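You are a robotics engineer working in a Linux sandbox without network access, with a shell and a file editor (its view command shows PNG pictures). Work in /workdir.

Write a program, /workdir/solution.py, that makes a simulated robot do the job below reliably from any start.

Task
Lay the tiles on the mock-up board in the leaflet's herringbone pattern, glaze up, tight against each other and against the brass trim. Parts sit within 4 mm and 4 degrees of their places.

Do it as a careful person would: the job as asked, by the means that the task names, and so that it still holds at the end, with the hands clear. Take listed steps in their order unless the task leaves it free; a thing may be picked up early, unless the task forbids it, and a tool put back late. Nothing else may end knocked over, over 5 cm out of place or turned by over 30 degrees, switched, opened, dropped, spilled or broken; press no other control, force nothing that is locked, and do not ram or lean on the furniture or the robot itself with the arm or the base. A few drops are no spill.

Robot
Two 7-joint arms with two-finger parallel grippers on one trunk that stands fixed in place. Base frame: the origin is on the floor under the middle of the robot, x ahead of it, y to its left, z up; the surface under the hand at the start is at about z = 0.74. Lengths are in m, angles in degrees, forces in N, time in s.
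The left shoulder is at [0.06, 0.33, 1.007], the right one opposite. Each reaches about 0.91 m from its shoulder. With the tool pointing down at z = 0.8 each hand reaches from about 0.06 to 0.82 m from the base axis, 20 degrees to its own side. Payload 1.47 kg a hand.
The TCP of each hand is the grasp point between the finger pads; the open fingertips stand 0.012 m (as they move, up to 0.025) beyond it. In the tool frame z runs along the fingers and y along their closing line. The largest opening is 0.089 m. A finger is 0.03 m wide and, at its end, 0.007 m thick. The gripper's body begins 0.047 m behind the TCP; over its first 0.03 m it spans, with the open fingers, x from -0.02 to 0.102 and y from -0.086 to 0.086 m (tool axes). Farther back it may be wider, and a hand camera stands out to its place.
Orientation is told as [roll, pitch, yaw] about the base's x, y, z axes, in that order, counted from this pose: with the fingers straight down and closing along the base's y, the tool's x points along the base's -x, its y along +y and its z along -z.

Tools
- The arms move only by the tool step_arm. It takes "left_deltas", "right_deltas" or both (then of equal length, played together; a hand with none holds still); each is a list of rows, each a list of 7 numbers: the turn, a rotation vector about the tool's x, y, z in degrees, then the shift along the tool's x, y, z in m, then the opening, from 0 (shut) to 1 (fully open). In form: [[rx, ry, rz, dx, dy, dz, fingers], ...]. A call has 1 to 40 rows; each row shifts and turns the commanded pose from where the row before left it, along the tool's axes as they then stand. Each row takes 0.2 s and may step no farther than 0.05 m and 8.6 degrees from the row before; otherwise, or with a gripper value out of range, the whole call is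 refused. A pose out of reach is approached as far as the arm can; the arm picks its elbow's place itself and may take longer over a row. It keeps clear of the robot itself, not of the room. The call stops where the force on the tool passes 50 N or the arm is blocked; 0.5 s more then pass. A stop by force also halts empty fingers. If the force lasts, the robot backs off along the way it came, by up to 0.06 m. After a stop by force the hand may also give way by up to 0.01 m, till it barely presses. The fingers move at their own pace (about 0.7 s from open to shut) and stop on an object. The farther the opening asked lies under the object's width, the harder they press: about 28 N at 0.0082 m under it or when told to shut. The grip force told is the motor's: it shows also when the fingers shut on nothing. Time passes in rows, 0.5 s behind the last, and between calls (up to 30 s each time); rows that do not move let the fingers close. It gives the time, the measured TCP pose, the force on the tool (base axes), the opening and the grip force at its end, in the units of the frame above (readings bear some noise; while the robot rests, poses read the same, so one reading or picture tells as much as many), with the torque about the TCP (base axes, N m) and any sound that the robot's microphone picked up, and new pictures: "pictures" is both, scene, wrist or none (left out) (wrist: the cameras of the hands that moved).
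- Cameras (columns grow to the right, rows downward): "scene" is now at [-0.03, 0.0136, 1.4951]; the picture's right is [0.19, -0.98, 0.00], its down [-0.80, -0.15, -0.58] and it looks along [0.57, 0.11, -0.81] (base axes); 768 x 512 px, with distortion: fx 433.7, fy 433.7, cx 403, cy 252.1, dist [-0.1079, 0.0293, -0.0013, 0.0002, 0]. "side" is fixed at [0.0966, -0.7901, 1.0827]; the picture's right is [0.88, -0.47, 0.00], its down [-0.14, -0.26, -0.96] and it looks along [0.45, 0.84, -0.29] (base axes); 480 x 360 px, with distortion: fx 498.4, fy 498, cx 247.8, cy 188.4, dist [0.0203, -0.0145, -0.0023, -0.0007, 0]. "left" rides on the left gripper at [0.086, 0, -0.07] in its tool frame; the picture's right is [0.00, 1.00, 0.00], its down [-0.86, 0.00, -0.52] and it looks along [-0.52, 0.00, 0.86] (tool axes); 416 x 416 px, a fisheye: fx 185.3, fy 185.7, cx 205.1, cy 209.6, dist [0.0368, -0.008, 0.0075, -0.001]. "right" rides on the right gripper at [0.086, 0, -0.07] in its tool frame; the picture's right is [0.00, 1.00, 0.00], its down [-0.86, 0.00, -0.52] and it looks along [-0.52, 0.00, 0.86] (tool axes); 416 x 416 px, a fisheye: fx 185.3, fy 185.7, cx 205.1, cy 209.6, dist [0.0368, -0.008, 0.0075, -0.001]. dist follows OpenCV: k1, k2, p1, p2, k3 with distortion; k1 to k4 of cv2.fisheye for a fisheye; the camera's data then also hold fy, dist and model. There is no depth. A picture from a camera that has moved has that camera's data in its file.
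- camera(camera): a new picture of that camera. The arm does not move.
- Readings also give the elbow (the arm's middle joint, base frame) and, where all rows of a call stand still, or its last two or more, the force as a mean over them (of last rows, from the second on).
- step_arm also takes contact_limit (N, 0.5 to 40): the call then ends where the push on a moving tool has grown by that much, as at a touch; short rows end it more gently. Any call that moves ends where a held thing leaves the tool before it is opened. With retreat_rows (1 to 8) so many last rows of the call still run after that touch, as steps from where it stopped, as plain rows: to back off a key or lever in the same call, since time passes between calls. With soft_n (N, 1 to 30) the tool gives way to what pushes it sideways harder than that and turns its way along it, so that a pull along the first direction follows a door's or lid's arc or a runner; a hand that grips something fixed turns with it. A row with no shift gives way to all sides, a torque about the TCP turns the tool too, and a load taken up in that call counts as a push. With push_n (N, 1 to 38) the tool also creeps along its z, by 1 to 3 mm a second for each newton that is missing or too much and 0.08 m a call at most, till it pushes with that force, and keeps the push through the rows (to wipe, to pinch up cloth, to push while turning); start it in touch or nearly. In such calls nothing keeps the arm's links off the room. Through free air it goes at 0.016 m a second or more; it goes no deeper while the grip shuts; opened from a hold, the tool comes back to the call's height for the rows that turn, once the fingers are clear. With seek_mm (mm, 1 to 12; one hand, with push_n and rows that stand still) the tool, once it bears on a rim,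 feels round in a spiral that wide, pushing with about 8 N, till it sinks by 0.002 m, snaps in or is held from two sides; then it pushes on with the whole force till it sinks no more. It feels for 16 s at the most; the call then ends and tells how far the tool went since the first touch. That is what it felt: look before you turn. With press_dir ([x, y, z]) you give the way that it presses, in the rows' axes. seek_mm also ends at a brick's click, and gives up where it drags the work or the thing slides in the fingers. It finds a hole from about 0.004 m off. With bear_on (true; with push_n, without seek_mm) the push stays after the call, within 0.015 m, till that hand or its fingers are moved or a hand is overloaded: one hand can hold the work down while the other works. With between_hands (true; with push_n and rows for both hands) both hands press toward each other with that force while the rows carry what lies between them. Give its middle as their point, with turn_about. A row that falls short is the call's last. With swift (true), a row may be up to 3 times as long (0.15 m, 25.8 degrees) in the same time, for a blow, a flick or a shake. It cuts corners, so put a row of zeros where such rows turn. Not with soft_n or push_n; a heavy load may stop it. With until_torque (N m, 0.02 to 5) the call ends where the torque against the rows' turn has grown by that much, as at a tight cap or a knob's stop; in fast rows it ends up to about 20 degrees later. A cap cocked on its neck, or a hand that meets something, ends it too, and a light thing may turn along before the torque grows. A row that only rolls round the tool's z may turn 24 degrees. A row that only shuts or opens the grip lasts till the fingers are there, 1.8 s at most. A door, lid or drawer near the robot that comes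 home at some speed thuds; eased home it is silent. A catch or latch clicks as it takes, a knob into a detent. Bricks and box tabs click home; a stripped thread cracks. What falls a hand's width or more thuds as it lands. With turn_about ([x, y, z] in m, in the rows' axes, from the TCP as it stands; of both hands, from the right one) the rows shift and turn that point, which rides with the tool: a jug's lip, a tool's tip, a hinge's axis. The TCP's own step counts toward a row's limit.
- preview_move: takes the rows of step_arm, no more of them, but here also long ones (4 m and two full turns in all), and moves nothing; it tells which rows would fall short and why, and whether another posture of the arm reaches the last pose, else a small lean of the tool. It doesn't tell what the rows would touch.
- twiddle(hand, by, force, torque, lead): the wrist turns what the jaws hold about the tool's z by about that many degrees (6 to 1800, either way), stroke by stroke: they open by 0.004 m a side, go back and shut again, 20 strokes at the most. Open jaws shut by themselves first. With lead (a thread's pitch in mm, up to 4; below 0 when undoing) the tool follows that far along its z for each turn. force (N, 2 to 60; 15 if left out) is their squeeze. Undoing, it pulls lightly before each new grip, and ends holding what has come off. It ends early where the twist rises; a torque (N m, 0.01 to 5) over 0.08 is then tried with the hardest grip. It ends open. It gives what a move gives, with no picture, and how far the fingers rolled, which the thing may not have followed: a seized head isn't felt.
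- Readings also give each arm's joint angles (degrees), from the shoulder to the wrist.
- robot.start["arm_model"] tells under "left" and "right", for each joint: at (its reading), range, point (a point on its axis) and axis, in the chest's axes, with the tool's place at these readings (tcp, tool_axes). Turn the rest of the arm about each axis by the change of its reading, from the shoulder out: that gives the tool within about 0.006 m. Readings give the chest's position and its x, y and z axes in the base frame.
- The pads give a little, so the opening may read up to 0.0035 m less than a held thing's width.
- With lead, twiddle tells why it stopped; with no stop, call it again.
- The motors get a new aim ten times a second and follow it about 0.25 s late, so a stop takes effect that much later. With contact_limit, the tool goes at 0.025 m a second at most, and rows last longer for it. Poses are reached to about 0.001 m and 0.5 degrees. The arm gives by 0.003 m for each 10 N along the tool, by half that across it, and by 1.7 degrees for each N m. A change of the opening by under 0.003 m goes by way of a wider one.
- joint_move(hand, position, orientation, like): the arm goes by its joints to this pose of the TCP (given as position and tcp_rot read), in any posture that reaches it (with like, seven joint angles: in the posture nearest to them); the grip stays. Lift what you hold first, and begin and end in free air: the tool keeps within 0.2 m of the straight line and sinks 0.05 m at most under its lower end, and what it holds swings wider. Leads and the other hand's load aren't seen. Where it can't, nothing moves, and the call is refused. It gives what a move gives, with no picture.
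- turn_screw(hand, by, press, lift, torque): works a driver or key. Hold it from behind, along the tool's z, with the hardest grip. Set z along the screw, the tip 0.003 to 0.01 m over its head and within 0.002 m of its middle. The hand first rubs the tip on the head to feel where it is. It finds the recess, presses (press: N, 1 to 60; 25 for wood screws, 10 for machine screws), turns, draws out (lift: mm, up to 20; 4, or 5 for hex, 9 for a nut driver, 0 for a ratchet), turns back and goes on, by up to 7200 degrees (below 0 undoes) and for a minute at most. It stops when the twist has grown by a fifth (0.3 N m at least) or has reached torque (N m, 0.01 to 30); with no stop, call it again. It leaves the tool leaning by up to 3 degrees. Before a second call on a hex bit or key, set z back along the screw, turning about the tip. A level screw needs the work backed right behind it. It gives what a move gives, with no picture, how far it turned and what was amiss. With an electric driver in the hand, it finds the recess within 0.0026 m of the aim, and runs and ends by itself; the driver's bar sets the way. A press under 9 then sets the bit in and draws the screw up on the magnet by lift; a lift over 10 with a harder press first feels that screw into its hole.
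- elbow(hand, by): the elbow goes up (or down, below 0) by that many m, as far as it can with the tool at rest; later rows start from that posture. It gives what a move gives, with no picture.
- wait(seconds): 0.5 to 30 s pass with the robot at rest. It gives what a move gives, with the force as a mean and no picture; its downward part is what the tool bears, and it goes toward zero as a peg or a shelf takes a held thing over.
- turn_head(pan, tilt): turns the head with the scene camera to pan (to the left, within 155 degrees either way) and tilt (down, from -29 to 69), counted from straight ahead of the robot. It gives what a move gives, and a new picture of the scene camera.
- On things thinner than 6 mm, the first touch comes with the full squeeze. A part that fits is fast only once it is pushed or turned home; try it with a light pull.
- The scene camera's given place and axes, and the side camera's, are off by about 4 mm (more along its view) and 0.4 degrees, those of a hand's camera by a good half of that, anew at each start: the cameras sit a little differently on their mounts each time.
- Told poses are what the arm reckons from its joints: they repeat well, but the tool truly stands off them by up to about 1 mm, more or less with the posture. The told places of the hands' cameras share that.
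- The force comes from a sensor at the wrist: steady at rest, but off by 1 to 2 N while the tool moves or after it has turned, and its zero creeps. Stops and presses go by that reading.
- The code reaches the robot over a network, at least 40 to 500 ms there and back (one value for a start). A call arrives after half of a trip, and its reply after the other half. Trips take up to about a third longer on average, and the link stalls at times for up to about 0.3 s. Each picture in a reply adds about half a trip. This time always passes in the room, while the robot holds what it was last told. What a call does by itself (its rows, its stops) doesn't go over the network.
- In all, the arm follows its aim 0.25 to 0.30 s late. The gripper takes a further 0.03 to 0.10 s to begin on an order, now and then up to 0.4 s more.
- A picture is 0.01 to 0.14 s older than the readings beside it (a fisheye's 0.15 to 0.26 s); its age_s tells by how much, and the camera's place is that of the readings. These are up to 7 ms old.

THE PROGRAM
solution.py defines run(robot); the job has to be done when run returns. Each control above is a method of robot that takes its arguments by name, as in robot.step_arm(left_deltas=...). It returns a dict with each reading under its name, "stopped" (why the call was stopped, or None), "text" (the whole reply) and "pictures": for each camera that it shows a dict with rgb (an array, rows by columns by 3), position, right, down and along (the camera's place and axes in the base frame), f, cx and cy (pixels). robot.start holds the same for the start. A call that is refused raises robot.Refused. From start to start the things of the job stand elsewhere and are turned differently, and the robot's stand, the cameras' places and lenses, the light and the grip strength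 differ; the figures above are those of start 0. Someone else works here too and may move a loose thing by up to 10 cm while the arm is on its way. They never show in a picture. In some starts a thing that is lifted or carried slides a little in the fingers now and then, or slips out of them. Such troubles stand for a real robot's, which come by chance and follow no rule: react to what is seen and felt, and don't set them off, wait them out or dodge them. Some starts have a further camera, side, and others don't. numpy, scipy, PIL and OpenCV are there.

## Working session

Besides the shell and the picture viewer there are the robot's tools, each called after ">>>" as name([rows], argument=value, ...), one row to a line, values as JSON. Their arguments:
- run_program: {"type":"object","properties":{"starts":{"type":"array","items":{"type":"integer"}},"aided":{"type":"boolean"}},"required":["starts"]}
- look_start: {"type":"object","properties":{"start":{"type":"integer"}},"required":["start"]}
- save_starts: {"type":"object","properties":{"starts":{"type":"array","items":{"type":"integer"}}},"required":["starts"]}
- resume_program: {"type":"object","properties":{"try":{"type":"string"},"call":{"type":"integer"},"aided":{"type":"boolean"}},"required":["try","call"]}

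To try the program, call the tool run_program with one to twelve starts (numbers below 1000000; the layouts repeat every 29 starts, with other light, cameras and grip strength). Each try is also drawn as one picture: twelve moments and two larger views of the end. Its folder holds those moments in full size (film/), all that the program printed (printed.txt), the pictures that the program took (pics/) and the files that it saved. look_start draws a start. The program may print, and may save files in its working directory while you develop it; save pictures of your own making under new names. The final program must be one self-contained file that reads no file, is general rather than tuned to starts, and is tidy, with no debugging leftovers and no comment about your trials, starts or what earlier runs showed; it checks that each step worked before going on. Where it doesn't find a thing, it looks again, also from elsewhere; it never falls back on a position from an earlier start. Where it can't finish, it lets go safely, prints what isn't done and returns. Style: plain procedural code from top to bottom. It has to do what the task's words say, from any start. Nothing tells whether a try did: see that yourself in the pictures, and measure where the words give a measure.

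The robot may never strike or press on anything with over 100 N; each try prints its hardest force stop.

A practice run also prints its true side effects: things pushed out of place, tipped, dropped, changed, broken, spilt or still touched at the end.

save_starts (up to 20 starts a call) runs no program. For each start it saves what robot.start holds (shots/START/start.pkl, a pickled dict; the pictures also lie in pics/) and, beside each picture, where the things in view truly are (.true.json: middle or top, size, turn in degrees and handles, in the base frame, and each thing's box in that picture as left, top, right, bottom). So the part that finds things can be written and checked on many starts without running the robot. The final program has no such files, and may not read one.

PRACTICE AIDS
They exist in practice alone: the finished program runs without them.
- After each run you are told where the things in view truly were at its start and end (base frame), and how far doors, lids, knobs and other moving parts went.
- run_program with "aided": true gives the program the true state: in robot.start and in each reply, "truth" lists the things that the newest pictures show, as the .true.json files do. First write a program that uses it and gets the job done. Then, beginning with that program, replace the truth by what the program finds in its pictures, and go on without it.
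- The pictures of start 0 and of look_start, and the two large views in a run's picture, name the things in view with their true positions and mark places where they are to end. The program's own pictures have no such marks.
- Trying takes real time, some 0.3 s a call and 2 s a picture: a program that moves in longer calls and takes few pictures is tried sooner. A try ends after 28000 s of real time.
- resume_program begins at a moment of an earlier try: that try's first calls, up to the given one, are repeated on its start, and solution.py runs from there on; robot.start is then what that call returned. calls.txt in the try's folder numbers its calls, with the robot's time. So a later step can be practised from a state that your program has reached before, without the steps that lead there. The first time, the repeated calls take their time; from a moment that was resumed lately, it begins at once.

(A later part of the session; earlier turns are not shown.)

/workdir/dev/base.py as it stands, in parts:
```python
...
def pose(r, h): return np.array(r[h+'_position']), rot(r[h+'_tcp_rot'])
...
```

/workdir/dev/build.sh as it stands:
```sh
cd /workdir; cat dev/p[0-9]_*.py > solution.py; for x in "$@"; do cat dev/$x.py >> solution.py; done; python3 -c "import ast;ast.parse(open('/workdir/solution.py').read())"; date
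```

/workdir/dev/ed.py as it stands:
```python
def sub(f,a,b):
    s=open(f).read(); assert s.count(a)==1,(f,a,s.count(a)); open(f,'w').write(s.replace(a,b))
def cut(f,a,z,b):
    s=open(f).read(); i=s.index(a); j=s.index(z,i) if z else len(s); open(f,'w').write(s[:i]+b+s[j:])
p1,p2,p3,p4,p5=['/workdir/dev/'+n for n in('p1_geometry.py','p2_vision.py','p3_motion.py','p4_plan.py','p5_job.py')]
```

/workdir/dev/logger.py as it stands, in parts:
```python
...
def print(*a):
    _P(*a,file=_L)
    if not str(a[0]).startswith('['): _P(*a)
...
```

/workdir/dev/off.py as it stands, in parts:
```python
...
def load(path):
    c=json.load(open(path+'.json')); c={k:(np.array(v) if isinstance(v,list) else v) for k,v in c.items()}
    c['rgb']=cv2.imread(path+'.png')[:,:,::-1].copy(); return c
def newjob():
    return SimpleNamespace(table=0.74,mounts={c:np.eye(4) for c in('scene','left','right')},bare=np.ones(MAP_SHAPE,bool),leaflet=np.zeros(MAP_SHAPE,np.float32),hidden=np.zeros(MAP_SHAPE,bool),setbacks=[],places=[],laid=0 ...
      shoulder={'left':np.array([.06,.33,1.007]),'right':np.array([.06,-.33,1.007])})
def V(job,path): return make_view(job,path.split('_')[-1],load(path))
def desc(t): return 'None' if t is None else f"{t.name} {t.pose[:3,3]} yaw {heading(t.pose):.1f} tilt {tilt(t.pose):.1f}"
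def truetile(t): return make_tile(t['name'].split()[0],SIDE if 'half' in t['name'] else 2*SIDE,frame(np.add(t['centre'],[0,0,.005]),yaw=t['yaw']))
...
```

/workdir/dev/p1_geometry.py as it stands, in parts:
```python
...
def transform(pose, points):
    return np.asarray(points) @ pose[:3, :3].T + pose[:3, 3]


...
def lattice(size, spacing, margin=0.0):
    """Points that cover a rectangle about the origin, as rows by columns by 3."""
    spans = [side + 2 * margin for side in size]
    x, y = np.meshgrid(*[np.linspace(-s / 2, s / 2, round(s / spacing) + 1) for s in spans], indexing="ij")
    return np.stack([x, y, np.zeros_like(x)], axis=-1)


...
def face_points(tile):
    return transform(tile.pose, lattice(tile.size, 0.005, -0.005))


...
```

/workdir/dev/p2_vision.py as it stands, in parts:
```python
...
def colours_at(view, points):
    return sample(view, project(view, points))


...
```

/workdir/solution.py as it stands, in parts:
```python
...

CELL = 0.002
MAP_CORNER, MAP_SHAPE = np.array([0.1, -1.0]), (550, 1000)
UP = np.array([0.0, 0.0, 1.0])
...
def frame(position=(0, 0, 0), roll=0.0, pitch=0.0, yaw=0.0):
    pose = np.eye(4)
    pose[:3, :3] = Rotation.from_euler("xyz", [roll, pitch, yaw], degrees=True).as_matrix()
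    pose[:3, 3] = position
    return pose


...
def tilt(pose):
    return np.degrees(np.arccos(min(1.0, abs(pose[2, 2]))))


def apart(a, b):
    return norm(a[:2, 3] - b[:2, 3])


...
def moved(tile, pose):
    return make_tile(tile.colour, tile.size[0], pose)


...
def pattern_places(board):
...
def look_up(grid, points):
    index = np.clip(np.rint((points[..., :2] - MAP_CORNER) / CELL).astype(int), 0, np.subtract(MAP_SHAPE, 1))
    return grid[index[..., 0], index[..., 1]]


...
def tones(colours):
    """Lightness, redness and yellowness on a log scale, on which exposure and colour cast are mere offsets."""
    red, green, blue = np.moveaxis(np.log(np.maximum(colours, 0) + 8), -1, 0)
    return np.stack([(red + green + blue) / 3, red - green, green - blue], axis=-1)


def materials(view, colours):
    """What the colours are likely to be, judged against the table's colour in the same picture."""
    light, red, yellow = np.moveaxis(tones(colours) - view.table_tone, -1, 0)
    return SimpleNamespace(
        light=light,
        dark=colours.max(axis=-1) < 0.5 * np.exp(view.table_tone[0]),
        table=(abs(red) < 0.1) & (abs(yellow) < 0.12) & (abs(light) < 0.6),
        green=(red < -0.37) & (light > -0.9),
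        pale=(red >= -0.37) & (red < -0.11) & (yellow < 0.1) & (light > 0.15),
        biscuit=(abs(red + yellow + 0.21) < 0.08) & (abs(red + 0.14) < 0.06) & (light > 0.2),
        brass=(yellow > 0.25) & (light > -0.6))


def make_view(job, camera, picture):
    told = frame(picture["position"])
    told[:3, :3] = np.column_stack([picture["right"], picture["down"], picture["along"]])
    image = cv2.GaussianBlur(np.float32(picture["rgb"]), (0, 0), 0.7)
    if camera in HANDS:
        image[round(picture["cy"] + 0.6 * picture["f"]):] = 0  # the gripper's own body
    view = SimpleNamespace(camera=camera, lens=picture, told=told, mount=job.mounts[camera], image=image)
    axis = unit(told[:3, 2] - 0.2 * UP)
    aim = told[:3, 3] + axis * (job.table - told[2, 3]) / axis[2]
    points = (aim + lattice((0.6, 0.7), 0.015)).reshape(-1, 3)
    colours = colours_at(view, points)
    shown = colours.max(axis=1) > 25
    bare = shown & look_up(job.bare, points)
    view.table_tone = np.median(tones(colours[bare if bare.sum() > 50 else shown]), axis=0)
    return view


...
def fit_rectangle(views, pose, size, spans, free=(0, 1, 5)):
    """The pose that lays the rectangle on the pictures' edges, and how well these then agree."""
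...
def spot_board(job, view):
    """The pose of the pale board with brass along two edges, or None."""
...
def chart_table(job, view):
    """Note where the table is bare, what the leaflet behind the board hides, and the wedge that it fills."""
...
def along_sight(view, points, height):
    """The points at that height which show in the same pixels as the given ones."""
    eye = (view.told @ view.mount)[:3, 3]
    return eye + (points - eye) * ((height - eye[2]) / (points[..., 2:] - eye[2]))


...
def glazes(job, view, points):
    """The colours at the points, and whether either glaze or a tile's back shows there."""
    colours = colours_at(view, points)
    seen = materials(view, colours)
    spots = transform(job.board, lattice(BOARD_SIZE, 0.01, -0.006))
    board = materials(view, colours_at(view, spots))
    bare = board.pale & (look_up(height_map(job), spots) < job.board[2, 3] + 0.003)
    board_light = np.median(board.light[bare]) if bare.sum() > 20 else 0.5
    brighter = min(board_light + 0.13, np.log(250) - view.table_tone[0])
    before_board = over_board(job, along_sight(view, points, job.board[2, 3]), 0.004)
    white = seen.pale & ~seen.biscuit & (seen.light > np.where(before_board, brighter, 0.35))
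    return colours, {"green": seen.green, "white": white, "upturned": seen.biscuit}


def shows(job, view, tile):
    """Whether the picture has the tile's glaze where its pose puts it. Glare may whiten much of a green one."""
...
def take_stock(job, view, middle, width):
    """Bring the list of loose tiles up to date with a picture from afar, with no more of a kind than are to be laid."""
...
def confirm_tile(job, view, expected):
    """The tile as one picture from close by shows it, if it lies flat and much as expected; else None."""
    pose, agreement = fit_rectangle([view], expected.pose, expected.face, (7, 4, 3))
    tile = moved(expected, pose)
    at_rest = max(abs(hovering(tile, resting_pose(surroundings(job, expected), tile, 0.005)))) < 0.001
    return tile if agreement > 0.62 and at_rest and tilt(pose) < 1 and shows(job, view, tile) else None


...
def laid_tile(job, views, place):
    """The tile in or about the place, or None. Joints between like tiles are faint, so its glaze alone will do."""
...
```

>>> save_starts(starts=[240,241,242,243,244,245,246,247,248,249,250,251,252,253,254,255,256,257,258,259])

```text
shots/240: start.pkl, pics/000_scene.true.json, pics/000_right.true.json, pics/000_left.true.json, pics/000_side.true.json
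shots/241: start.pkl, pics/000_scene.true.json, pics/000_right.true.json, pics/000_left.true.json, pics/000_side.true.json
shots/242: start.pkl, pics/000_scene.true.json, pics/000_right.true.json, pics/000_left.true.json, pics/000_side.true.json
shots/243: start.pkl, pics/000_scene.true.json, pics/000_right.true.json, pics/000_left.true.json, pics/000_side.true.json
shots/244: start.pkl, pics/000_scene.true.json, pics/000_right.true.json, pics/000_left.true.json, pics/000_side.true.json
shots/245: start.pkl, pics/000_scene.true.json, pics/000_right.true.json, pics/000_left.true.json, pics/000_side.true.json
shots/246: start.pkl, pics/000_scene.true.json, pics/000_right.true.json, pics/000_left.true.json, pics/000_side.true.json
shots/247: start.pkl, pics/000_scene.true.json, pics/000_right.true.json, pics/000_left.true.json, pics/000_side.true.json
shots/248: start.pkl, pics/000_scene.true.json, pics/000_right.true.json, pics/000_left.true.json, pics/000_side.true.json
shots/249: start.pkl, pics/000_scene.true.json, pics/000_right.true.json, pics/000_left.true.json, pics/000_side.true.json
shots/250: start.pkl, pics/000_scene.true.json, pics/000_right.true.json, pics/000_left.true.json, pics/000_side.true.json
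shots/251: start.pkl, pics/000_scene.true.json, pics/000_right.true.json, pics/000_left.true.json, pics/000_side.true.json
shots/252: start.pkl, pics/000_scene.true.json, pics/000_right.true.json, pics/000_left.true.json, pics/000_side.true.json
shots/253: start.pkl, pics/000_scene.true.json, pics/000_right.true.json, pics/000_left.true.json, pics/000_side.true.json
shots/254: start.pkl, pics/000_scene.true.json, pics/000_right.true.json, pics/000_left.true.json, pics/000_side.true.json
shots/255: start.pkl, pics/000_scene.true.json, pics/000_right.true.json, pics/000_left.true.json, pics/000_side.true.json
shots/256: start.pkl, pics/000_scene.true.json, pics/000_right.true.json, pics/000_left.true.json, pics/000_side.true.json
shots/257: start.pkl, pics/000_scene.true.json, pics/000_right.true.json, pics/000_left.true.json, pics/000_side.true.json
shots/258: start.pkl, pics/000_scene.true.json, pics/000_right.true.json, pics/000_left.true.json, pics/000_side.true.json
shots/259: start.pkl, pics/000_scene.true.json, pics/000_right.true.json, pics/000_left.true.json, pics/000_side.true.json
```

>>> save_starts(starts=[260,261,262,263,264,265,266,267,268,269,270,271,272,273,274,275,276,277,278,279])

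```text
shots/260: start.pkl, pics/000_scene.true.json, pics/000_right.true.json, pics/000_left.true.json, pics/000_side.true.json
shots/261: start.pkl, pics/000_scene.true.json, pics/000_right.true.json, pics/000_left.true.json, pics/000_side.true.json
shots/262: start.pkl, pics/000_scene.true.json, pics/000_right.true.json, pics/000_left.true.json, pics/000_side.true.json
shots/263: start.pkl, pics/000_scene.true.json, pics/000_right.true.json, pics/000_left.true.json, pics/000_side.true.json
shots/264: start.pkl, pics/000_scene.true.json, pics/000_right.true.json, pics/000_left.true.json, pics/000_side.true.json
shots/265: start.pkl, pics/000_scene.true.json, pics/000_right.true.json, pics/000_left.true.json, pics/000_side.true.json
shots/266: start.pkl, pics/000_scene.true.json, pics/000_right.true.json, pics/000_left.true.json, pics/000_side.true.json
shots/267: start.pkl, pics/000_scene.true.json, pics/000_right.true.json, pics/000_left.true.json, pics/000_side.true.json
shots/268: start.pkl, pics/000_scene.true.json, pics/000_right.true.json, pics/000_left.true.json, pics/000_side.true.json
shots/269: start.pkl, pics/000_scene.true.json, pics/000_right.true.json, pics/000_left.true.json, pics/000_side.true.json
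shots/270: start.pkl, pics/000_scene.true.json, pics/000_right.true.json, pics/000_left.true.json, pics/000_side.true.json
shots/271: start.pkl, pics/000_scene.true.json, pics/000_right.true.json, pics/000_left.true.json, pics/000_side.true.json
shots/272: start.pkl, pics/000_scene.true.json, pics/000_right.true.json, pics/000_left.true.json, pics/000_side.true.json
shots/273: start.pkl, pics/000_scene.true.json, pics/000_right.true.json, pics/000_left.true.json, pics/000_side.true.json
shots/274: start.pkl, pics/000_scene.true.json, pics/000_right.true.json, pics/000_left.true.json, pics/000_side.true.json
shots/275: start.pkl, pics/000_scene.true.json, pics/000_right.true.json, pics/000_left.true.json, pics/000_side.true.json
shots/276: start.pkl, pics/000_scene.true.json, pics/000_right.true.json, pics/000_left.true.json, pics/000_side.true.json
shots/277: start.pkl, pics/000_scene.true.json, pics/000_right.true.json, pics/000_left.true.json, pics/000_side.true.json
shots/278: start.pkl, pics/000_scene.true.json, pics/000_right.true.json, pics/000_left.true.json, pics/000_side.true.json
shots/279: start.pkl, pics/000_scene.true.json, pics/000_right.true.json, pics/000_left.true.json, pics/000_side.true.json
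```

>>> save_starts(starts=[280,281,282,283,284,285,286,287,288,289,290,291,292,293,294,295,296,297,298,299])

```text
shots/280: start.pkl, pics/000_scene.true.json, pics/000_right.true.json, pics/000_left.true.json, pics/000_side.true.json
shots/281: start.pkl, pics/000_scene.true.json, pics/000_right.true.json, pics/000_left.true.json, pics/000_side.true.json
shots/282: start.pkl, pics/000_scene.true.json, pics/000_right.true.json, pics/000_left.true.json, pics/000_side.true.json
shots/283: start.pkl, pics/000_scene.true.json, pics/000_right.true.json, pics/000_left.true.json, pics/000_side.true.json
shots/284: start.pkl, pics/000_scene.true.json, pics/000_right.true.json, pics/000_left.true.json, pics/000_side.true.json
shots/285: start.pkl, pics/000_scene.true.json, pics/000_right.true.json, pics/000_left.true.json, pics/000_side.true.json
shots/286: start.pkl, pics/000_scene.true.json, pics/000_right.true.json, pics/000_left.true.json, pics/000_side.true.json
shots/287: start.pkl, pics/000_scene.true.json, pics/000_right.true.json, pics/000_left.true.json, pics/000_side.true.json
shots/288: start.pkl, pics/000_scene.true.json, pics/000_right.true.json, pics/000_left.true.json, pics/000_side.true.json
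shots/289: start.pkl, pics/000_scene.true.json, pics/000_right.true.json, pics/000_left.true.json, pics/000_side.true.json
shots/290: start.pkl, pics/000_scene.true.json, pics/000_right.true.json, pics/000_left.true.json, pics/000_side.true.json
shots/291: start.pkl, pics/000_scene.true.json, pics/000_right.true.json, pics/000_left.true.json, pics/000_side.true.json
shots/292: start.pkl, pics/000_scene.true.json, pics/000_right.true.json, pics/000_left.true.json, pics/000_side.true.json
shots/293: start.pkl, pics/000_scene.true.json, pics/000_right.true.json, pics/000_left.true.json, pics/000_side.true.json
shots/294: start.pkl, pics/000_scene.true.json, pics/000_right.true.json, pics/000_left.true.json, pics/000_side.true.json
shots/295: start.pkl, pics/000_scene.true.json, pics/000_right.true.json, pics/000_left.true.json, pics/000_side.true.json
shots/296: start.pkl, pics/000_scene.true.json, pics/000_right.true.json, pics/000_left.true.json, pics/000_side.true.json
shots/297: start.pkl, pics/000_scene.true.json, pics/000_right.true.json, pics/000_left.true.json, pics/000_side.true.json
shots/298: start.pkl, pics/000_scene.true.json, pics/000_right.true.json, pics/000_left.true.json, pics/000_side.true.json
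shots/299: start.pkl, pics/000_scene.true.json, pics/000_right.true.json, pics/000_left.true.json, pics/000_side.true.json
```

>>> save_starts(starts=[300,301,302,303,304,305,306,307,308,309,310,311,312,313,314,315,316,317,318,319])

```text
shots/300: start.pkl, pics/000_scene.true.json, pics/000_right.true.json, pics/000_left.true.json, pics/000_side.true.json
shots/301: start.pkl, pics/000_scene.true.json, pics/000_right.true.json, pics/000_left.true.json, pics/000_side.true.json
shots/302: start.pkl, pics/000_scene.true.json, pics/000_right.true.json, pics/000_left.true.json, pics/000_side.true.json
shots/303: start.pkl, pics/000_scene.true.json, pics/000_right.true.json, pics/000_left.true.json, pics/000_side.true.json
shots/304: start.pkl, pics/000_scene.true.json, pics/000_right.true.json, pics/000_left.true.json, pics/000_side.true.json
shots/305: start.pkl, pics/000_scene.true.json, pics/000_right.true.json, pics/000_left.true.json, pics/000_side.true.json
shots/306: start.pkl, pics/000_scene.true.json, pics/000_right.true.json, pics/000_left.true.json, pics/000_side.true.json
shots/307: start.pkl, pics/000_scene.true.json, pics/000_right.true.json, pics/000_left.true.json, pics/000_side.true.json
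shots/308: start.pkl, pics/000_scene.true.json, pics/000_right.true.json, pics/000_left.true.json, pics/000_side.true.json
shots/309: start.pkl, pics/000_scene.true.json, pics/000_right.true.json, pics/000_left.true.json, pics/000_side.true.json
shots/310: start.pkl, pics/000_scene.true.json, pics/000_right.true.json, pics/000_left.true.json, pics/000_side.true.json
shots/311: start.pkl, pics/000_scene.true.json, pics/000_right.true.json, pics/000_left.true.json, pics/000_side.true.json
shots/312: start.pkl, pics/000_scene.true.json, pics/000_right.true.json, pics/000_left.true.json, pics/000_side.true.json
shots/313: start.pkl, pics/000_scene.true.json, pics/000_right.true.json, pics/000_left.true.json, pics/000_side.true.json
shots/314: start.pkl, pics/000_scene.true.json, pics/000_right.true.json, pics/000_left.true.json, pics/000_side.true.json
shots/315: start.pkl, pics/000_scene.true.json, pics/000_right.true.json, pics/000_left.true.json, pics/000_side.true.json
shots/316: start.pkl, pics/000_scene.true.json, pics/000_right.true.json, pics/000_left.true.json, pics/000_side.true.json
shots/317: start.pkl, pics/000_scene.true.json, pics/000_right.true.json, pics/000_left.true.json, pics/000_side.true.json
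shots/318: start.pkl, pics/000_scene.true.json, pics/000_right.true.json, pics/000_left.true.json, pics/000_side.true.json
shots/319: start.pkl, pics/000_scene.true.json, pics/000_right.true.json, pics/000_left.true.json, pics/000_side.true.json
```

```bash
cd /workdir && cat > dev/t51.py <<'E'
exec(open('/workdir/dev/off.py').read())
job=newjob()
out={c:{} for c in('scene','left','right')}
for d in sorted(glob.glob('/workdir/shots/*/pics'))+sorted(glob.glob('/workdir/runs/0[012]*/pics')):
    for c in out:
        f=sorted(glob.glob(d+f'/000_{c}.png'))
        if not f: continue
        v=V(job,f[0][:-4])
        rgb=np.float32(v.lens['rgb']); b=cv2.GaussianBlur(rgb,(0,0),.7); noise=np.median(abs(rgb-b)[60:250,120:300])
        g=lambda s: np.percentile(abs(cv2.Sobel(cv2.GaussianBlur(rgb.mean(2),(0,0),s),-1,1,0))[60:300,100:320],99.5)
        out[c][d.split('/')[-2].split('start')[-1]]=(*v.table_tone,noise,g(.5)/g(2.5))
for c in out:
  for k,n in enumerate(('light','red','yellow','noise','sharp')):
    a=sorted((round(float(x[k]),2),int(s)) for s,x in out[c].items()); print(c,n,a[:4],'med',a[len(a)//2][0],a[-4:])
E
python3 dev/t51.py
```

```text
scene light [(4.28, 208), (4.35, 75), (4.38, 220), (4.42, 277)] med 4.57 [(4.79, 296), (4.82, 238), (4.86, 81), (5.06, 225)]
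scene red [(0.11, 244), (0.11, 304), (0.12, 31), (0.12, 116)] med 0.2 [(0.27, 293), (0.27, 294), (0.29, 117), (0.33, 11)]
scene yellow [(0.1, 304), (0.12, 116), (0.12, 270), (0.14, 31)] med 0.21 [(0.27, 282), (0.28, 265), (0.28, 277), (0.33, 11)]
scene noise [(0.35, 310), (0.36, 241), (0.37, 59), (0.37, 121)] med 0.61 [(1.08, 19), (1.09, 257), (1.1, 254), (1.11, 118)]
scene sharp [(1.64, 274), (1.72, 121), (1.77, 120), (1.77, 227)] med 2.19 [(2.67, 257), (2.71, 81), (2.76, 110), (3.0, 1)]
left light [(4.53, 281), (4.55, 307), (4.55, 310), (4.56, 8)] med 4.77 [(4.98, 231), (4.99, 106), (5.0, 238), (5.0, 313)]
left red [(0.09, 317), (0.11, 202), (0.12, 258), (0.13, 26)] med 0.2 [(0.25, 249), (0.26, 205), (0.27, 293), (0.29, 253)]
left yellow [(0.12, 304), (0.12, 317), (0.13, 216), (0.13, 260)] med 0.2 [(0.27, 277), (0.27, 293), (0.28, 257), (0.28, 265)]
left noise [(0.32, 72), (0.33, 118), (0.34, 69), (0.34, 201)] med 0.56 [(1.04, 1), (1.05, 272), (1.07, 207), (1.12, 242)]
left sharp [(1.76, 79), (1.78, 72), (1.82, 308), (1.84, 280)] med 2.25 [(2.72, 227), (2.73, 111), (2.76, 315), (3.66, 1)]
right light [(3.75, 117), (4.32, 301), (4.4, 33), (4.42, 288)] med 4.68 [(4.88, 305), (4.9, 304), (4.95, 9), (5.11, 123)]
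right red [(0.15, 29), (0.15, 36), (0.15, 68), (0.15, 224)] med 0.21 [(0.27, 251), (0.28, 220), (0.28, 232), (0.32, 213)]
right yellow [(0.12, 114), (0.13, 304), (0.14, 39), (0.14, 79)] med 0.21 [(0.27, 213), (0.27, 235), (0.28, 117), (0.28, 236)]
right noise [(0.3, 107), (0.3, 286), (0.31, 35), (0.32, 14)] med 0.52 [(0.99, 217), (0.99, 289), (1.01, 267), (1.02, 36)]
right sharp [(1.85, 8), (1.85, 226), (1.87, 223), (1.9, 310)] med 2.24 [(2.56, 18), (2.59, 106), (2.61, 75), (3.68, 1)]
```

```bash
cd /workdir && python3 - <<'E'
import cv2,numpy as np,glob
a=[cv2.imread(f'shots/{s}/pics/000_scene.png')[:416,:] for s in (225,11)]
fs=sorted(glob.glob('runs/020_start123/pics/*right.png'))
b=[cv2.imread(f)[:,16:400] for f in (fs[2],fs[-4],fs[-2],fs[-1])]
cv2.imwrite('pics/z.png',np.vstack([np.hstack(a),np.hstack(b)]))
E
```

```text
(no output)
```

View /workdir/pics/z.png

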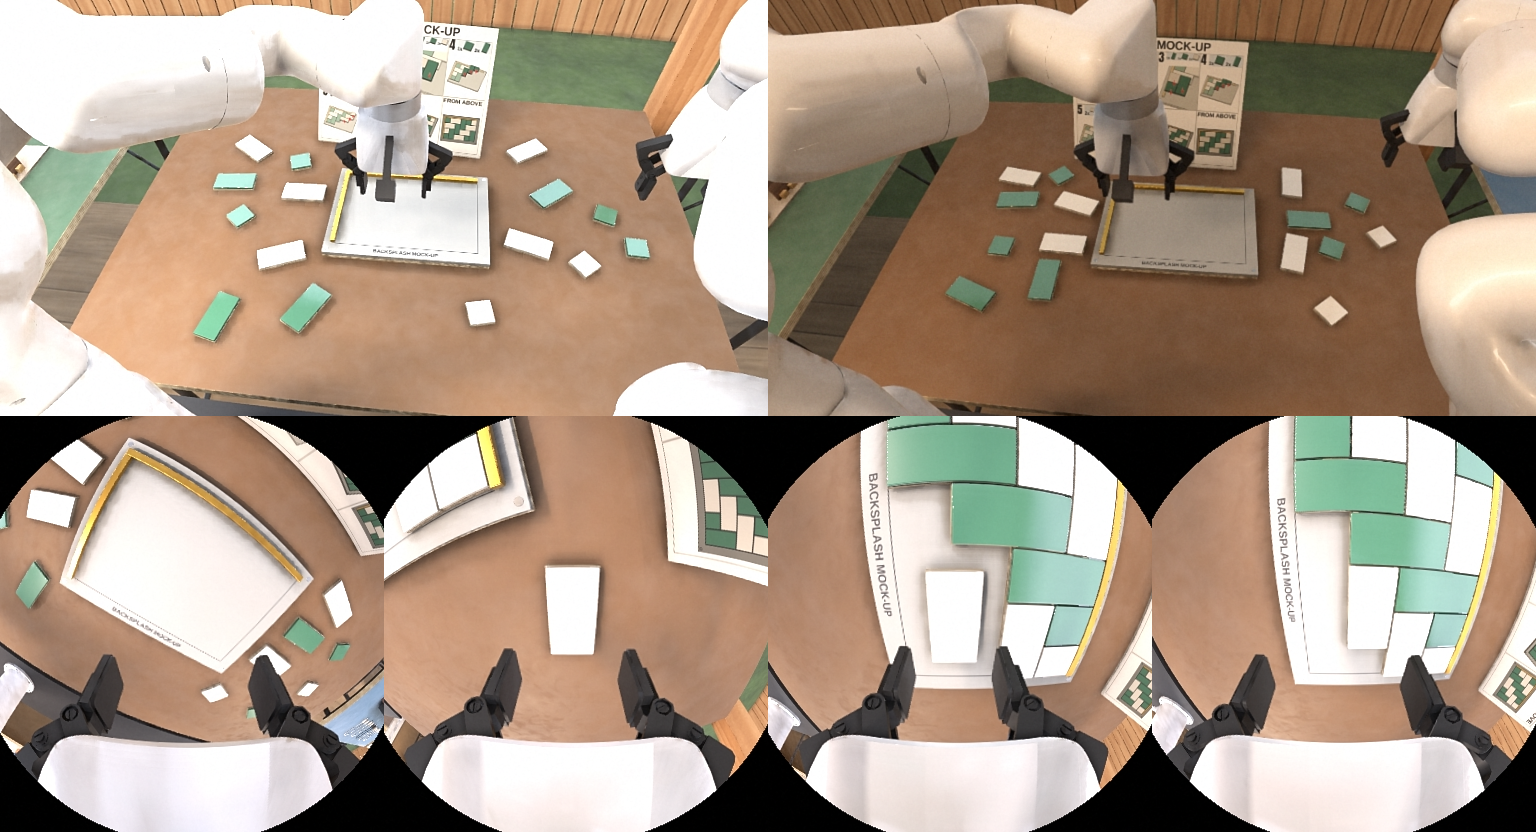

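```bash
cd /workdir && mkdir -p dev/bak14 && cp dev/p[0-9]_*.py solution.py dev/bak14/ && python3 - <<'E'
exec(open('dev/ed.py').read())
def any_sub(a,b):
    fs=[f for f in (p1,p2,p3,p4,p5) if a in open(f).read()]
    assert len(fs)==1,(a,fs)
    sub(fs[0],a,b)
any_sub('''    shown = colours.max(axis=1) > 25
    bare = shown & look_up(job.bare, points)
    view.table_tone = np.median(tones(colours[bare if bare.sum() > 50 else shown]), axis=0)
''','''    shown = colours.max(axis=1) > 0.15 * colours.max()
    bare = shown & look_up(job.bare, points)
    table = colours[bare if bare.sum() > 50 else shown]
    gain = max(1.0, LEAST_TABLE_LEVEL / np.median(table))
    view.image *= gain
    view.table_tone = np.median(tones(gain * table), axis=0)
''')
any_sub('''def make_view(job, camera, picture):
''','''def make_view(job, camera, picture):
    """The picture, brightened if it is dim, with its camera's pose and the table's colour in it."""
''')
any_sub('''CELL = 0.002
''','''LEAST_TABLE_LEVEL, BURNT_OUT_LEVEL = 90, 242
CELL = 0.002
''')
any_sub('''    return SimpleNamespace(
        light=light,
''','''    burnt_out = colours.min(axis=-1) > BURNT_OUT_LEVEL
    return SimpleNamespace(
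        light=light,
        burnt_out=burnt_out,
''')
any_sub('''        table=(abs(red) < 0.1) & (abs(yellow) < 0.12) & (abs(light) < 0.6),''','''        table=(abs(red) < 0.1) & (abs(yellow) < 0.12) & (abs(light) < 0.6) & ~burnt_out,''')
any_sub('''        pale=(red >= -0.37) & (red < -0.11) & (yellow < 0.1) & (light > 0.15),''','''        pale=((red >= -0.37) & (red < -0.11) & (yellow < 0.1) & (light > 0.15)) | burnt_out,''')
any_sub('''(abs(red + 0.14) < 0.06) & (light > 0.2),''','''(abs(red + 0.14) < 0.06) & (light > 0.2) & ~burnt_out,''')
any_sub('''    brighter = min(board_light + 0.13, np.log(250) - view.table_tone[0])
''','')
any_sub('''    white = seen.pale & ~seen.biscuit & (seen.light > np.where(before_board, brighter, 0.35))
''','''    bright = seen.light > np.where(before_board, board_light + 0.13, 0.35)
    white = (seen.pale & bright & ~seen.biscuit) | seen.burnt_out
''')
E
bash dev/build.sh
cat > dev/t52.py <<'E'
exec(open('/workdir/dev/off.py').read())
if sys.argv[1]=='old': exec(open('/workdir/dev/bak14/solution.py').read())
def VG(job,path,level,cast):
    c=load(path); cam=path.split('_')[-1]
    if level:
        v=make_view(job,cam,c); blur=cv2.GaussianBlur(np.float32(c['rgb']),(0,0),.7)
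        have=(np.exp(v.table_tone[0])-8)*blur[100:200,150:250].mean()/v.image[100:200,150:250].mean()
        c['rgb']=np.uint8(np.clip(c['rgb']*level/have*np.array([1+cast,1,1-cast])+.5,0,255))
    return make_view(job,cam,c)
CASES=[(0,0),(26,0),(40,0),(150,0),(170,0),(150,-.06),(150,.06),(100,-.1),(100,.1)]
tot={c:np.zeros(7,int) for c in CASES}
for run in ('019_start107','020_start115','020_start118','020_start119','019_start112'):
    fs=[f[:-4] for f in sorted(glob.glob(f'/workdir/runs/{run}/pics/*.png'),key=lambda f:int(f.split('/')[-1].split('_')[0]))]
    sc=[i for i,f in enumerate(fs) if 'scene' in f][2:]
    ref=None
    for cs in CASES:
        job=newjob(); v=VG(job,fs[sc[0]],*cs); job.board=spot_board(job,v)
        if job.board is None: continue
        tot[cs][0]+=1
        job.places=pattern_places(job.board); chart_table(job,v); v=VG(job,fs[sc[0]],*cs); take_stock(job,v,job.board[:3,3],1.4)
        if ref is None:
            ref=job.loose; c=job.board[:2,3]; B=frame([0.61+0.05*round((c[0]-.61)/.05),0.05*round(c[1]/.05),.758]); bare=job.bare
        tot[cs][1]+=sum(any(t.name==r.name and apart(t.pose,r.pose)<.008 for t in job.loose) for r in ref)
        job.laid=15; v=VG(job,fs[sc[-1]],*cs); tot[cs][2]+=sum(shows(job,v,p) for p in job.places)
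        job.board=B; job.places=pattern_places(B); job.loose=[]; job.bare=bare
        vs=[VG(job,f,*cs) for f in fs[sc[-1]+1:sc[-1]+4]]
        tot[cs][5]+=sum((lambda t: t is not None and tilt(t.pose)<1)(laid_tile(job,vs,p)) for p in job.places)
        job.laid=0
        for f in fs[sc[0]-6:sc[0]:3]: tot[cs][6]+=spot_board(job,VG(job,f,*cs)) is not None
        for k,(a,b) in enumerate(zip(sc,sc[1:])):
            job.laid=min(k,14)
            v=VG(job,fs[a+1],*cs); p=along_sight(v,v.told[:3,3]+v.told[:3,2],.75); t=min(ref,key=lambda t:norm(t.pose[:3,3]-p))
            t=moved(t,fit_rectangle([v],t.pose,t.face,(14,))[0])
            tot[cs][3]+=confirm_tile(job,v,t) is not None
            if len(sc)==16: tot[cs][4]+=confirm_tile(job,VG(job,fs[b-1],*cs),job.places[k]) is not None
print(sys.argv[1],'board stock laid-shown hover seated review handboard')
for cs in CASES: print(sys.argv[1],cs,tot[cs])
E
time (python3 dev/t52.py old > /tmp/a & python3 dev/t52.py new > /tmp/b; wait); cat /tmp/a /tmp/b
```

```text
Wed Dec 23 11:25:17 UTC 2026
old board stock laid-shown hover seated review handboard
old (0, 0) [ 5 75 75 60 42 75 10]
old (26, 0) [0 0 0 0 0 0 0]
old (40, 0) [0 0 0 0 0 0 0]
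old (150, 0) [0 0 0 0 0 0 0]
old (170, 0) [0 0 0 0 0 0 0]
old (150, -0.06) [0 0 0 0 0 0 0]
old (150, 0.06) [0 0 0 0 0 0 0]
old (100, -0.1) [0 0 0 0 0 0 0]
old (100, 0.1) [0 0 0 0 0 0 0]
new board stock laid-shown hover seated review handboard
new (0, 0) [ 5 75 75 60 43 75 10]
new (26, 0) [ 4  0 18 30  4 21  7]
new (40, 0) [ 4  0 24 25  0 27  5]
new (150, 0) [ 2  0  8 13  0 12  0]
new (170, 0) [ 2  0 16 13  1 16  2]
new (150, -0.06) [ 2  0  7 12  0 14  1]
new (150, 0.06) [ 3  0 11 17  0 17  0]
new (100, -0.1) [ 2  0 13 14  0 13  1]
new (100, 0.1) [1 0 5 3 0 3 1]
numpy/_core/fromnumeric.py:3860: RuntimeWarning: Mean of empty slice.
  return _methods._mean(a, axis=axis, dtype=dtype,
numpy/_core/_methods.py:136: RuntimeWarning: invalid value encountered in divide
  ret = um.true_divide(

real	3m7.944s
user	3m54.379s
sys	0m2.623s
```

```bash
cd /workdir && sed -i "s/np.clip(c\['rgb'\]\*level/np.clip(np.float32(c['rgb'])*level/" dev/t52.py && time (python3 dev/t52.py old > /tmp/a & python3 dev/t52.py new > /tmp/b; wait); paste /tmp/a /tmp/b
```

```text
old board stock laid-shown hover seated review handboard	new board stock laid-shown hover seated review handboard
old (0, 0) [ 5 75 75 60 42 75 10]	new (0, 0) [ 5 75 75 60 43 75 10]
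old (26, 0) [ 5 64 75 29 21 75 10]	new (26, 0) [ 5 75 75 62 43 75 10]
old (40, 0) [ 5 74 75 48 28 74 10]	new (40, 0) [ 5 75 75 62 43 75 10]
old (150, 0) [ 5 75 75 59 39 75 10]	new (150, 0) [ 5 75 75 59 39 75 10]
old (170, 0) [ 5 48 49 53 28 75 10]	new (170, 0) [ 5 48 49 54 28 75 10]
old (150, -0.06) [ 3 31 31 25 29 43  6]	new (150, -0.06) [ 5 75 75 58 39 75 10]
old (150, 0.06) [ 5 75 75 58 39 75 10]	new (150, 0.06) [ 5 75 75 59 40 75 10]
old (100, -0.1) [ 5 66 63 60 44 75 10]	new (100, -0.1) [ 5 69 64 60 42 75 10]
old (100, 0.1) [ 5 75 75 63 43 75 10]	new (100, 0.1) [ 5 75 75 61 43 75 10]
real	4m35.465s
user	8m11.476s
sys	0m4.292s
```

```bash
cd /workdir && cat > dev/t53.py <<'E'
import sys; sys.argv=['','new']
exec(open('/workdir/dev/t52.py').read().split('CASES=')[0])
ims=[]
for run in ('019_start107','020_start115','020_start118','020_start119','019_start112'):
    fs=[f[:-4] for f in sorted(glob.glob(f'/workdir/runs/{run}/pics/*.png'),key=lambda f:int(f.split('/')[-1].split('_')[0]))]
    sc=[i for i,f in enumerate(fs) if 'scene' in f][2:]
    ref=None
    for cs in ((0,0),(170,0),(100,-.1)):
        job=newjob(); v=VG(job,fs[sc[0]],*cs); job.board=spot_board(job,v)
        job.places=pattern_places(job.board); chart_table(job,v); v=VG(job,fs[sc[0]],*cs); take_stock(job,v,job.board[:3,3],1.4)
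        if ref is None: ref=job.loose
        miss=[r for r in ref if not any(t.name==r.name and apart(t.pose,r.pose)<.008 for t in job.loose)]
        if miss:
            print(run,cs,v.table_tone)
            for r in miss[:3]:
                c=np.median(colours_at(v,face_points(r)).reshape(-1,3),0); print('   ',r.name,c.round(),(tones(c)-v.table_tone).round(2),[t.name for t in job.loose if apart(t.pose,r.pose)<.03])
E
python3 dev/t53.py
```

```text
019_start107 (170, 0) [5.1824 0.2045 0.1886]
    green tile [218. 255. 255.] [ 0.34 -0.36 -0.19] ['green half tile']
    green tile [235. 255. 255.] [ 0.36 -0.29 -0.19] []
    green half tile [230. 255. 255.] [ 0.36 -0.31 -0.19] []
020_start115 (170, 0) [5.1813 0.144  0.1522]
    green tile [221. 255. 255.] [ 0.34 -0.28 -0.15] []
    green tile [216. 255. 255.] [ 0.34 -0.31 -0.15] []
    green half tile [207. 255. 255.] [ 0.32 -0.34 -0.15] []
020_start118 (170, 0) [5.1811 0.183  0.1841]
    green tile [213. 255. 255.] [ 0.33 -0.36 -0.18] []
    green tile [216. 255. 255.] [ 0.34 -0.34 -0.18] []
    green tile [215. 255. 255.] [ 0.34 -0.35 -0.18] []
020_start118 (100, -0.1) [4.6772 0.0796 0.0907]
    white tile [228. 255. 255.] [ 0.86 -0.19 -0.09] ['upturned tile']
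020_start119 (170, 0) [5.181  0.2464 0.2224]
    green tile [230. 255. 255.] [ 0.36 -0.34 -0.22] []
    green tile [232. 255. 255.] [ 0.36 -0.34 -0.22] []
    green tile [238. 255. 255.] [ 0.37 -0.31 -0.22] []
019_start112 (170, 0) [5.1821 0.1855 0.1897]
    green tile [213. 255. 255.] [ 0.33 -0.36 -0.19] ['green half tile']
    green tile [220. 255. 255.] [ 0.34 -0.33 -0.19] []
    green tile [230. 255. 255.] [ 0.36 -0.29 -0.19] []
019_start112 (100, -0.1) [4.6773 0.0802 0.0973]
    white tile [229. 255. 255.] [ 0.86 -0.19 -0.1 ] ['upturned tile']
    white tile [239. 255. 255.] [ 0.87 -0.14 -0.1 ] ['upturned tile']
    white tile [236. 255. 255.] [ 0.87 -0.16 -0.1 ] ['upturned tile']
```

```bash
cd /workdir && python3 - <<'E'
exec(open('dev/ed.py').read())
f=[f for f in (p1,p2) if 'def materials' in open(f).read()][0]
cut(f,'def materials','def make_view','''def materials(view, colours):
    """What the colours are likely to be, judged against the table's colour in the same picture."""
    light, red, yellow = np.moveaxis(tones(colours) - view.table_tone, -1, 0)
    full_red, full_green, full_blue = np.moveaxis(colours > BURNT_OUT_LEVEL, -1, 0)
    green = (red < np.where(full_green, -0.27, -0.37)) & (light > -0.9) & ~full_red
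    burnt_out = full_green & full_blue & ~green
    return SimpleNamespace(
        light=light, green=green, burnt_out=burnt_out,
        dark=colours.max(axis=-1) < 0.5 * np.exp(view.table_tone[0]),
        table=(abs(red) < 0.1) & (abs(yellow) < 0.12) & (abs(light) < 0.6) & ~full_blue,
        pale=(~green & (red < -0.11) & (yellow < 0.1) & (light > 0.15)) | burnt_out,
        biscuit=(abs(red + yellow + 0.21) < 0.08) & (abs(red + 0.14) < 0.06) & (light > 0.2) & ~full_blue,
        brass=(yellow > 0.25) & (light > -0.6))


''')
E
bash dev/build.sh; sed -i 's/^CASES=.*/CASES=[(0,0),(26,0),(150,0),(170,0),(150,-.06)] if sys.argv[2]=="0" else [(0,0),(150,.06),(100,-.1),(100,.1),(130,.1)]/' dev/t52.py; (python3 dev/t52.py new 0 > /tmp/a & python3 dev/t52.py new 1 > /tmp/b; wait); cat /tmp/a /tmp/b; diff dev/bak14/solution.py solution.py; awk 'length>120{print FILENAME": "FNR}' solution.py
```

```text
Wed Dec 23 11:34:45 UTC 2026
new board stock laid-shown hover seated review handboard
new (0, 0) [ 5 75 75 60 43 75 10]
new (26, 0) [ 5 75 75 62 43 75 10]
new (150, 0) [ 5 75 75 59 39 75 10]
new (170, 0) [ 5 75 75 54 28 75 10]
new (150, -0.06) [ 5 75 75 58 39 75 10]
new board stock laid-shown hover seated review handboard
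new (0, 0) [ 5 75 75 60 43 75 10]
new (150, 0.06) [ 5 75 75 59 40 75 10]
new (100, -0.1) [ 5 75 75 60 42 75 10]
new (100, 0.1) [ 5 75 75 61 43 75 10]
new (130, 0.1) [ 5 75 75 61 41 75 10]
43a44
> LEAST_TABLE_LEVEL, BURNT_OUT_LEVEL = 90, 242
246a248,250
>     full_red, full_green, full_blue = np.moveaxis(colours > BURNT_OUT_LEVEL, -1, 0)
>     green = (red < np.where(full_green, -0.27, -0.37)) & (light > -0.9) & ~full_red
>     burnt_out = full_green & full_blue & ~green
248c252
<         light=light,
---
>         light=light, green=green, burnt_out=burnt_out,
250,253c254,256
<         table=(abs(red) < 0.1) & (abs(yellow) < 0.12) & (abs(light) < 0.6),
<         green=(red < -0.37) & (light > -0.9),
<         pale=(red >= -0.37) & (red < -0.11) & (yellow < 0.1) & (light > 0.15),
<         biscuit=(abs(red + yellow + 0.21) < 0.08) & (abs(red + 0.14) < 0.06) & (light > 0.2),
---
>         table=(abs(red) < 0.1) & (abs(yellow) < 0.12) & (abs(light) < 0.6) & ~full_blue,
>         pale=(~green & (red < -0.11) & (yellow < 0.1) & (light > 0.15)) | burnt_out,
>         biscuit=(abs(red + yellow + 0.21) < 0.08) & (abs(red + 0.14) < 0.06) & (light > 0.2) & ~full_blue,
257a261
>     """The picture, brightened if it is dim, with its camera's pose and the table's colour in it."""
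268c272
<     shown = colours.max(axis=1) > 25
---
>     shown = colours.max(axis=1) > 0.15 * colours.max()
270c274,277
<     view.table_tone = np.median(tones(colours[bare if bare.sum() > 50 else shown]), axis=0)
---
>     table = colours[bare if bare.sum() > 50 else shown]
>     gain = max(1.0, LEAST_TABLE_LEVEL / np.median(table))
>     view.image *= gain
>     view.table_tone = np.median(tones(gain * table), axis=0)
433d439
<     brighter = min(board_light + 0.13, np.log(250) - view.table_tone[0])
435c441,442
<     white = seen.pale & ~seen.biscuit & (seen.light > np.where(before_board, brighter, 0.35))
---
>     bright = seen.light > np.where(before_board, board_light + 0.13, 0.35)
>     white = (seen.pale & bright & ~seen.biscuit) | seen.burnt_out
```

```bash
cd /workdir && cat > dev/t54.py <<'E'
exec(open('/workdir/dev/off.py').read())
rows=[]
for d in sorted(glob.glob('/workdir/shots/*/pics')):
    for cam in ('scene','left','right'):
        job=newjob(); v=V(job,f'{d}/000_{cam}')
        T=json.load(open(f'{d}/000_{cam}.true.json')); T=T if isinstance(T,list) else T.get('things',T)
        for t in T:
            if 'white' in t['name'] and 'tile' in t['name']:
                c=colours_at(v,face_points(truetile(t))).reshape(-1,3); m=np.median(c,0)
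                if m[1]>200 and c.std(0).max()<25: rows.append((round(float((tones(m)-v.table_tone)[1]),3),round(float(materials(v,c).green.mean()),2),d.split('/')[-2],cam,m.round().tolist()))
print(len(rows)); print(sorted(rows)[:6]); print(sorted(rows,key=lambda r:-r[1])[:6])
rows=[]
for run in sorted(glob.glob('/workdir/runs/019_*')+glob.glob('/workdir/runs/020_*')):
    fs=[f[:-4] for f in sorted(glob.glob(f'{run}/pics/*.png'),key=lambda f:int(f.split('/')[-1].split('_')[0]))]
    sc=[i for i,f in enumerate(fs) if 'scene' in f][2:]
    job=newjob(); v=V(job,fs[sc[0]]); job.board=spot_board(job,v); chart_table(job,v); c=job.board[:2,3]
    job.board=frame([0.61+0.05*round((c[0]-.61)/.05),0.05*round(c[1]/.05),.758]); job.places=pattern_places(job.board)
    for f in fs[sc[-1]-2:]:
        v=V(job,f)
        for p in job.places:
            if p.colour=='white':
                c=colours_at(v,transform(p.pose,lattice(p.size,.004,-.014))).reshape(-1,3); m=np.median(c,0)
                if m[1]>200 and c.std(0).max()<25: rows.append((round(float((tones(m)-v.table_tone)[1]),3),round(float(materials(v,c).green.mean()),2),f[23:],m.round().tolist()))
print(len(rows)); print(sorted(rows)[:6]); print(sorted(rows,key=lambda r:-r[1])[:6])
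E
python3 dev/t54.py
```

```text
1203
[(-0.243, 0.0, '272', 'left', [253.0, 253.0, 251.0]), (-0.243, 0.0, '272', 'left', [254.0, 253.0, 253.0]), (-0.243, 0.0, '277', 'scene', [214.0, 210.0, 200.0]), (-0.242, 0.0, '282', 'left', [255.0, 254.0, 239.0]), (-0.239, 0.0, '203', 'left', [254.0, 254.0, 254.0]), (-0.239, 0.0, '277', 'scene', [207.0, 203.0, 192.0])]
[(-0.223, 0.0, '0', 'scene', [205.0, 200.0, 195.0]), (-0.216, 0.0, '0', 'scene', [219.0, 212.0, 204.0]), (-0.215, 0.0, '0', 'scene', [215.0, 208.0, 201.0]), (-0.196, 0.0, '0', 'left', [237.0, 237.0, 225.0]), (-0.195, 0.0, '0', 'left', [243.0, 242.0, 229.0]), (-0.205, 0.0, '0', 'left', [243.0, 244.0, 235.0])]
604
[(-0.259, 0.0, '111/pics/391_left', [201.0, 201.0, 198.0]), (-0.258, 0.0, '111/pics/391_left', [224.0, 224.0, 219.0]), (-0.253, 0.0, '108/pics/388_left', [219.0, 224.0, 235.0]), (-0.247, 0.0, '109/pics/416_scene', [255.0, 255.0, 255.0]), (-0.247, 0.0, '109/pics/416_scene', [255.0, 255.0, 255.0]), (-0.247, 0.0, '109/pics/416_scene', [255.0, 255.0, 255.0])]
[(-0.196, 0.0, '105/pics/454_right', [223.0, 222.0, 219.0]), (-0.187, 0.0, '105/pics/454_right', [210.0, 208.0, 200.0]), (-0.188, 0.0, '105/pics/454_right', [211.0, 209.0, 202.0]), (-0.183, 0.0, '105/pics/454_right', [232.0, 229.0, 222.0]), (-0.209, 0.0, '105/pics/464_right', [232.0, 232.0, 229.0]), (-0.215, 0.0, '105/pics/464_right', [219.0, 221.0, 220.0])]
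```

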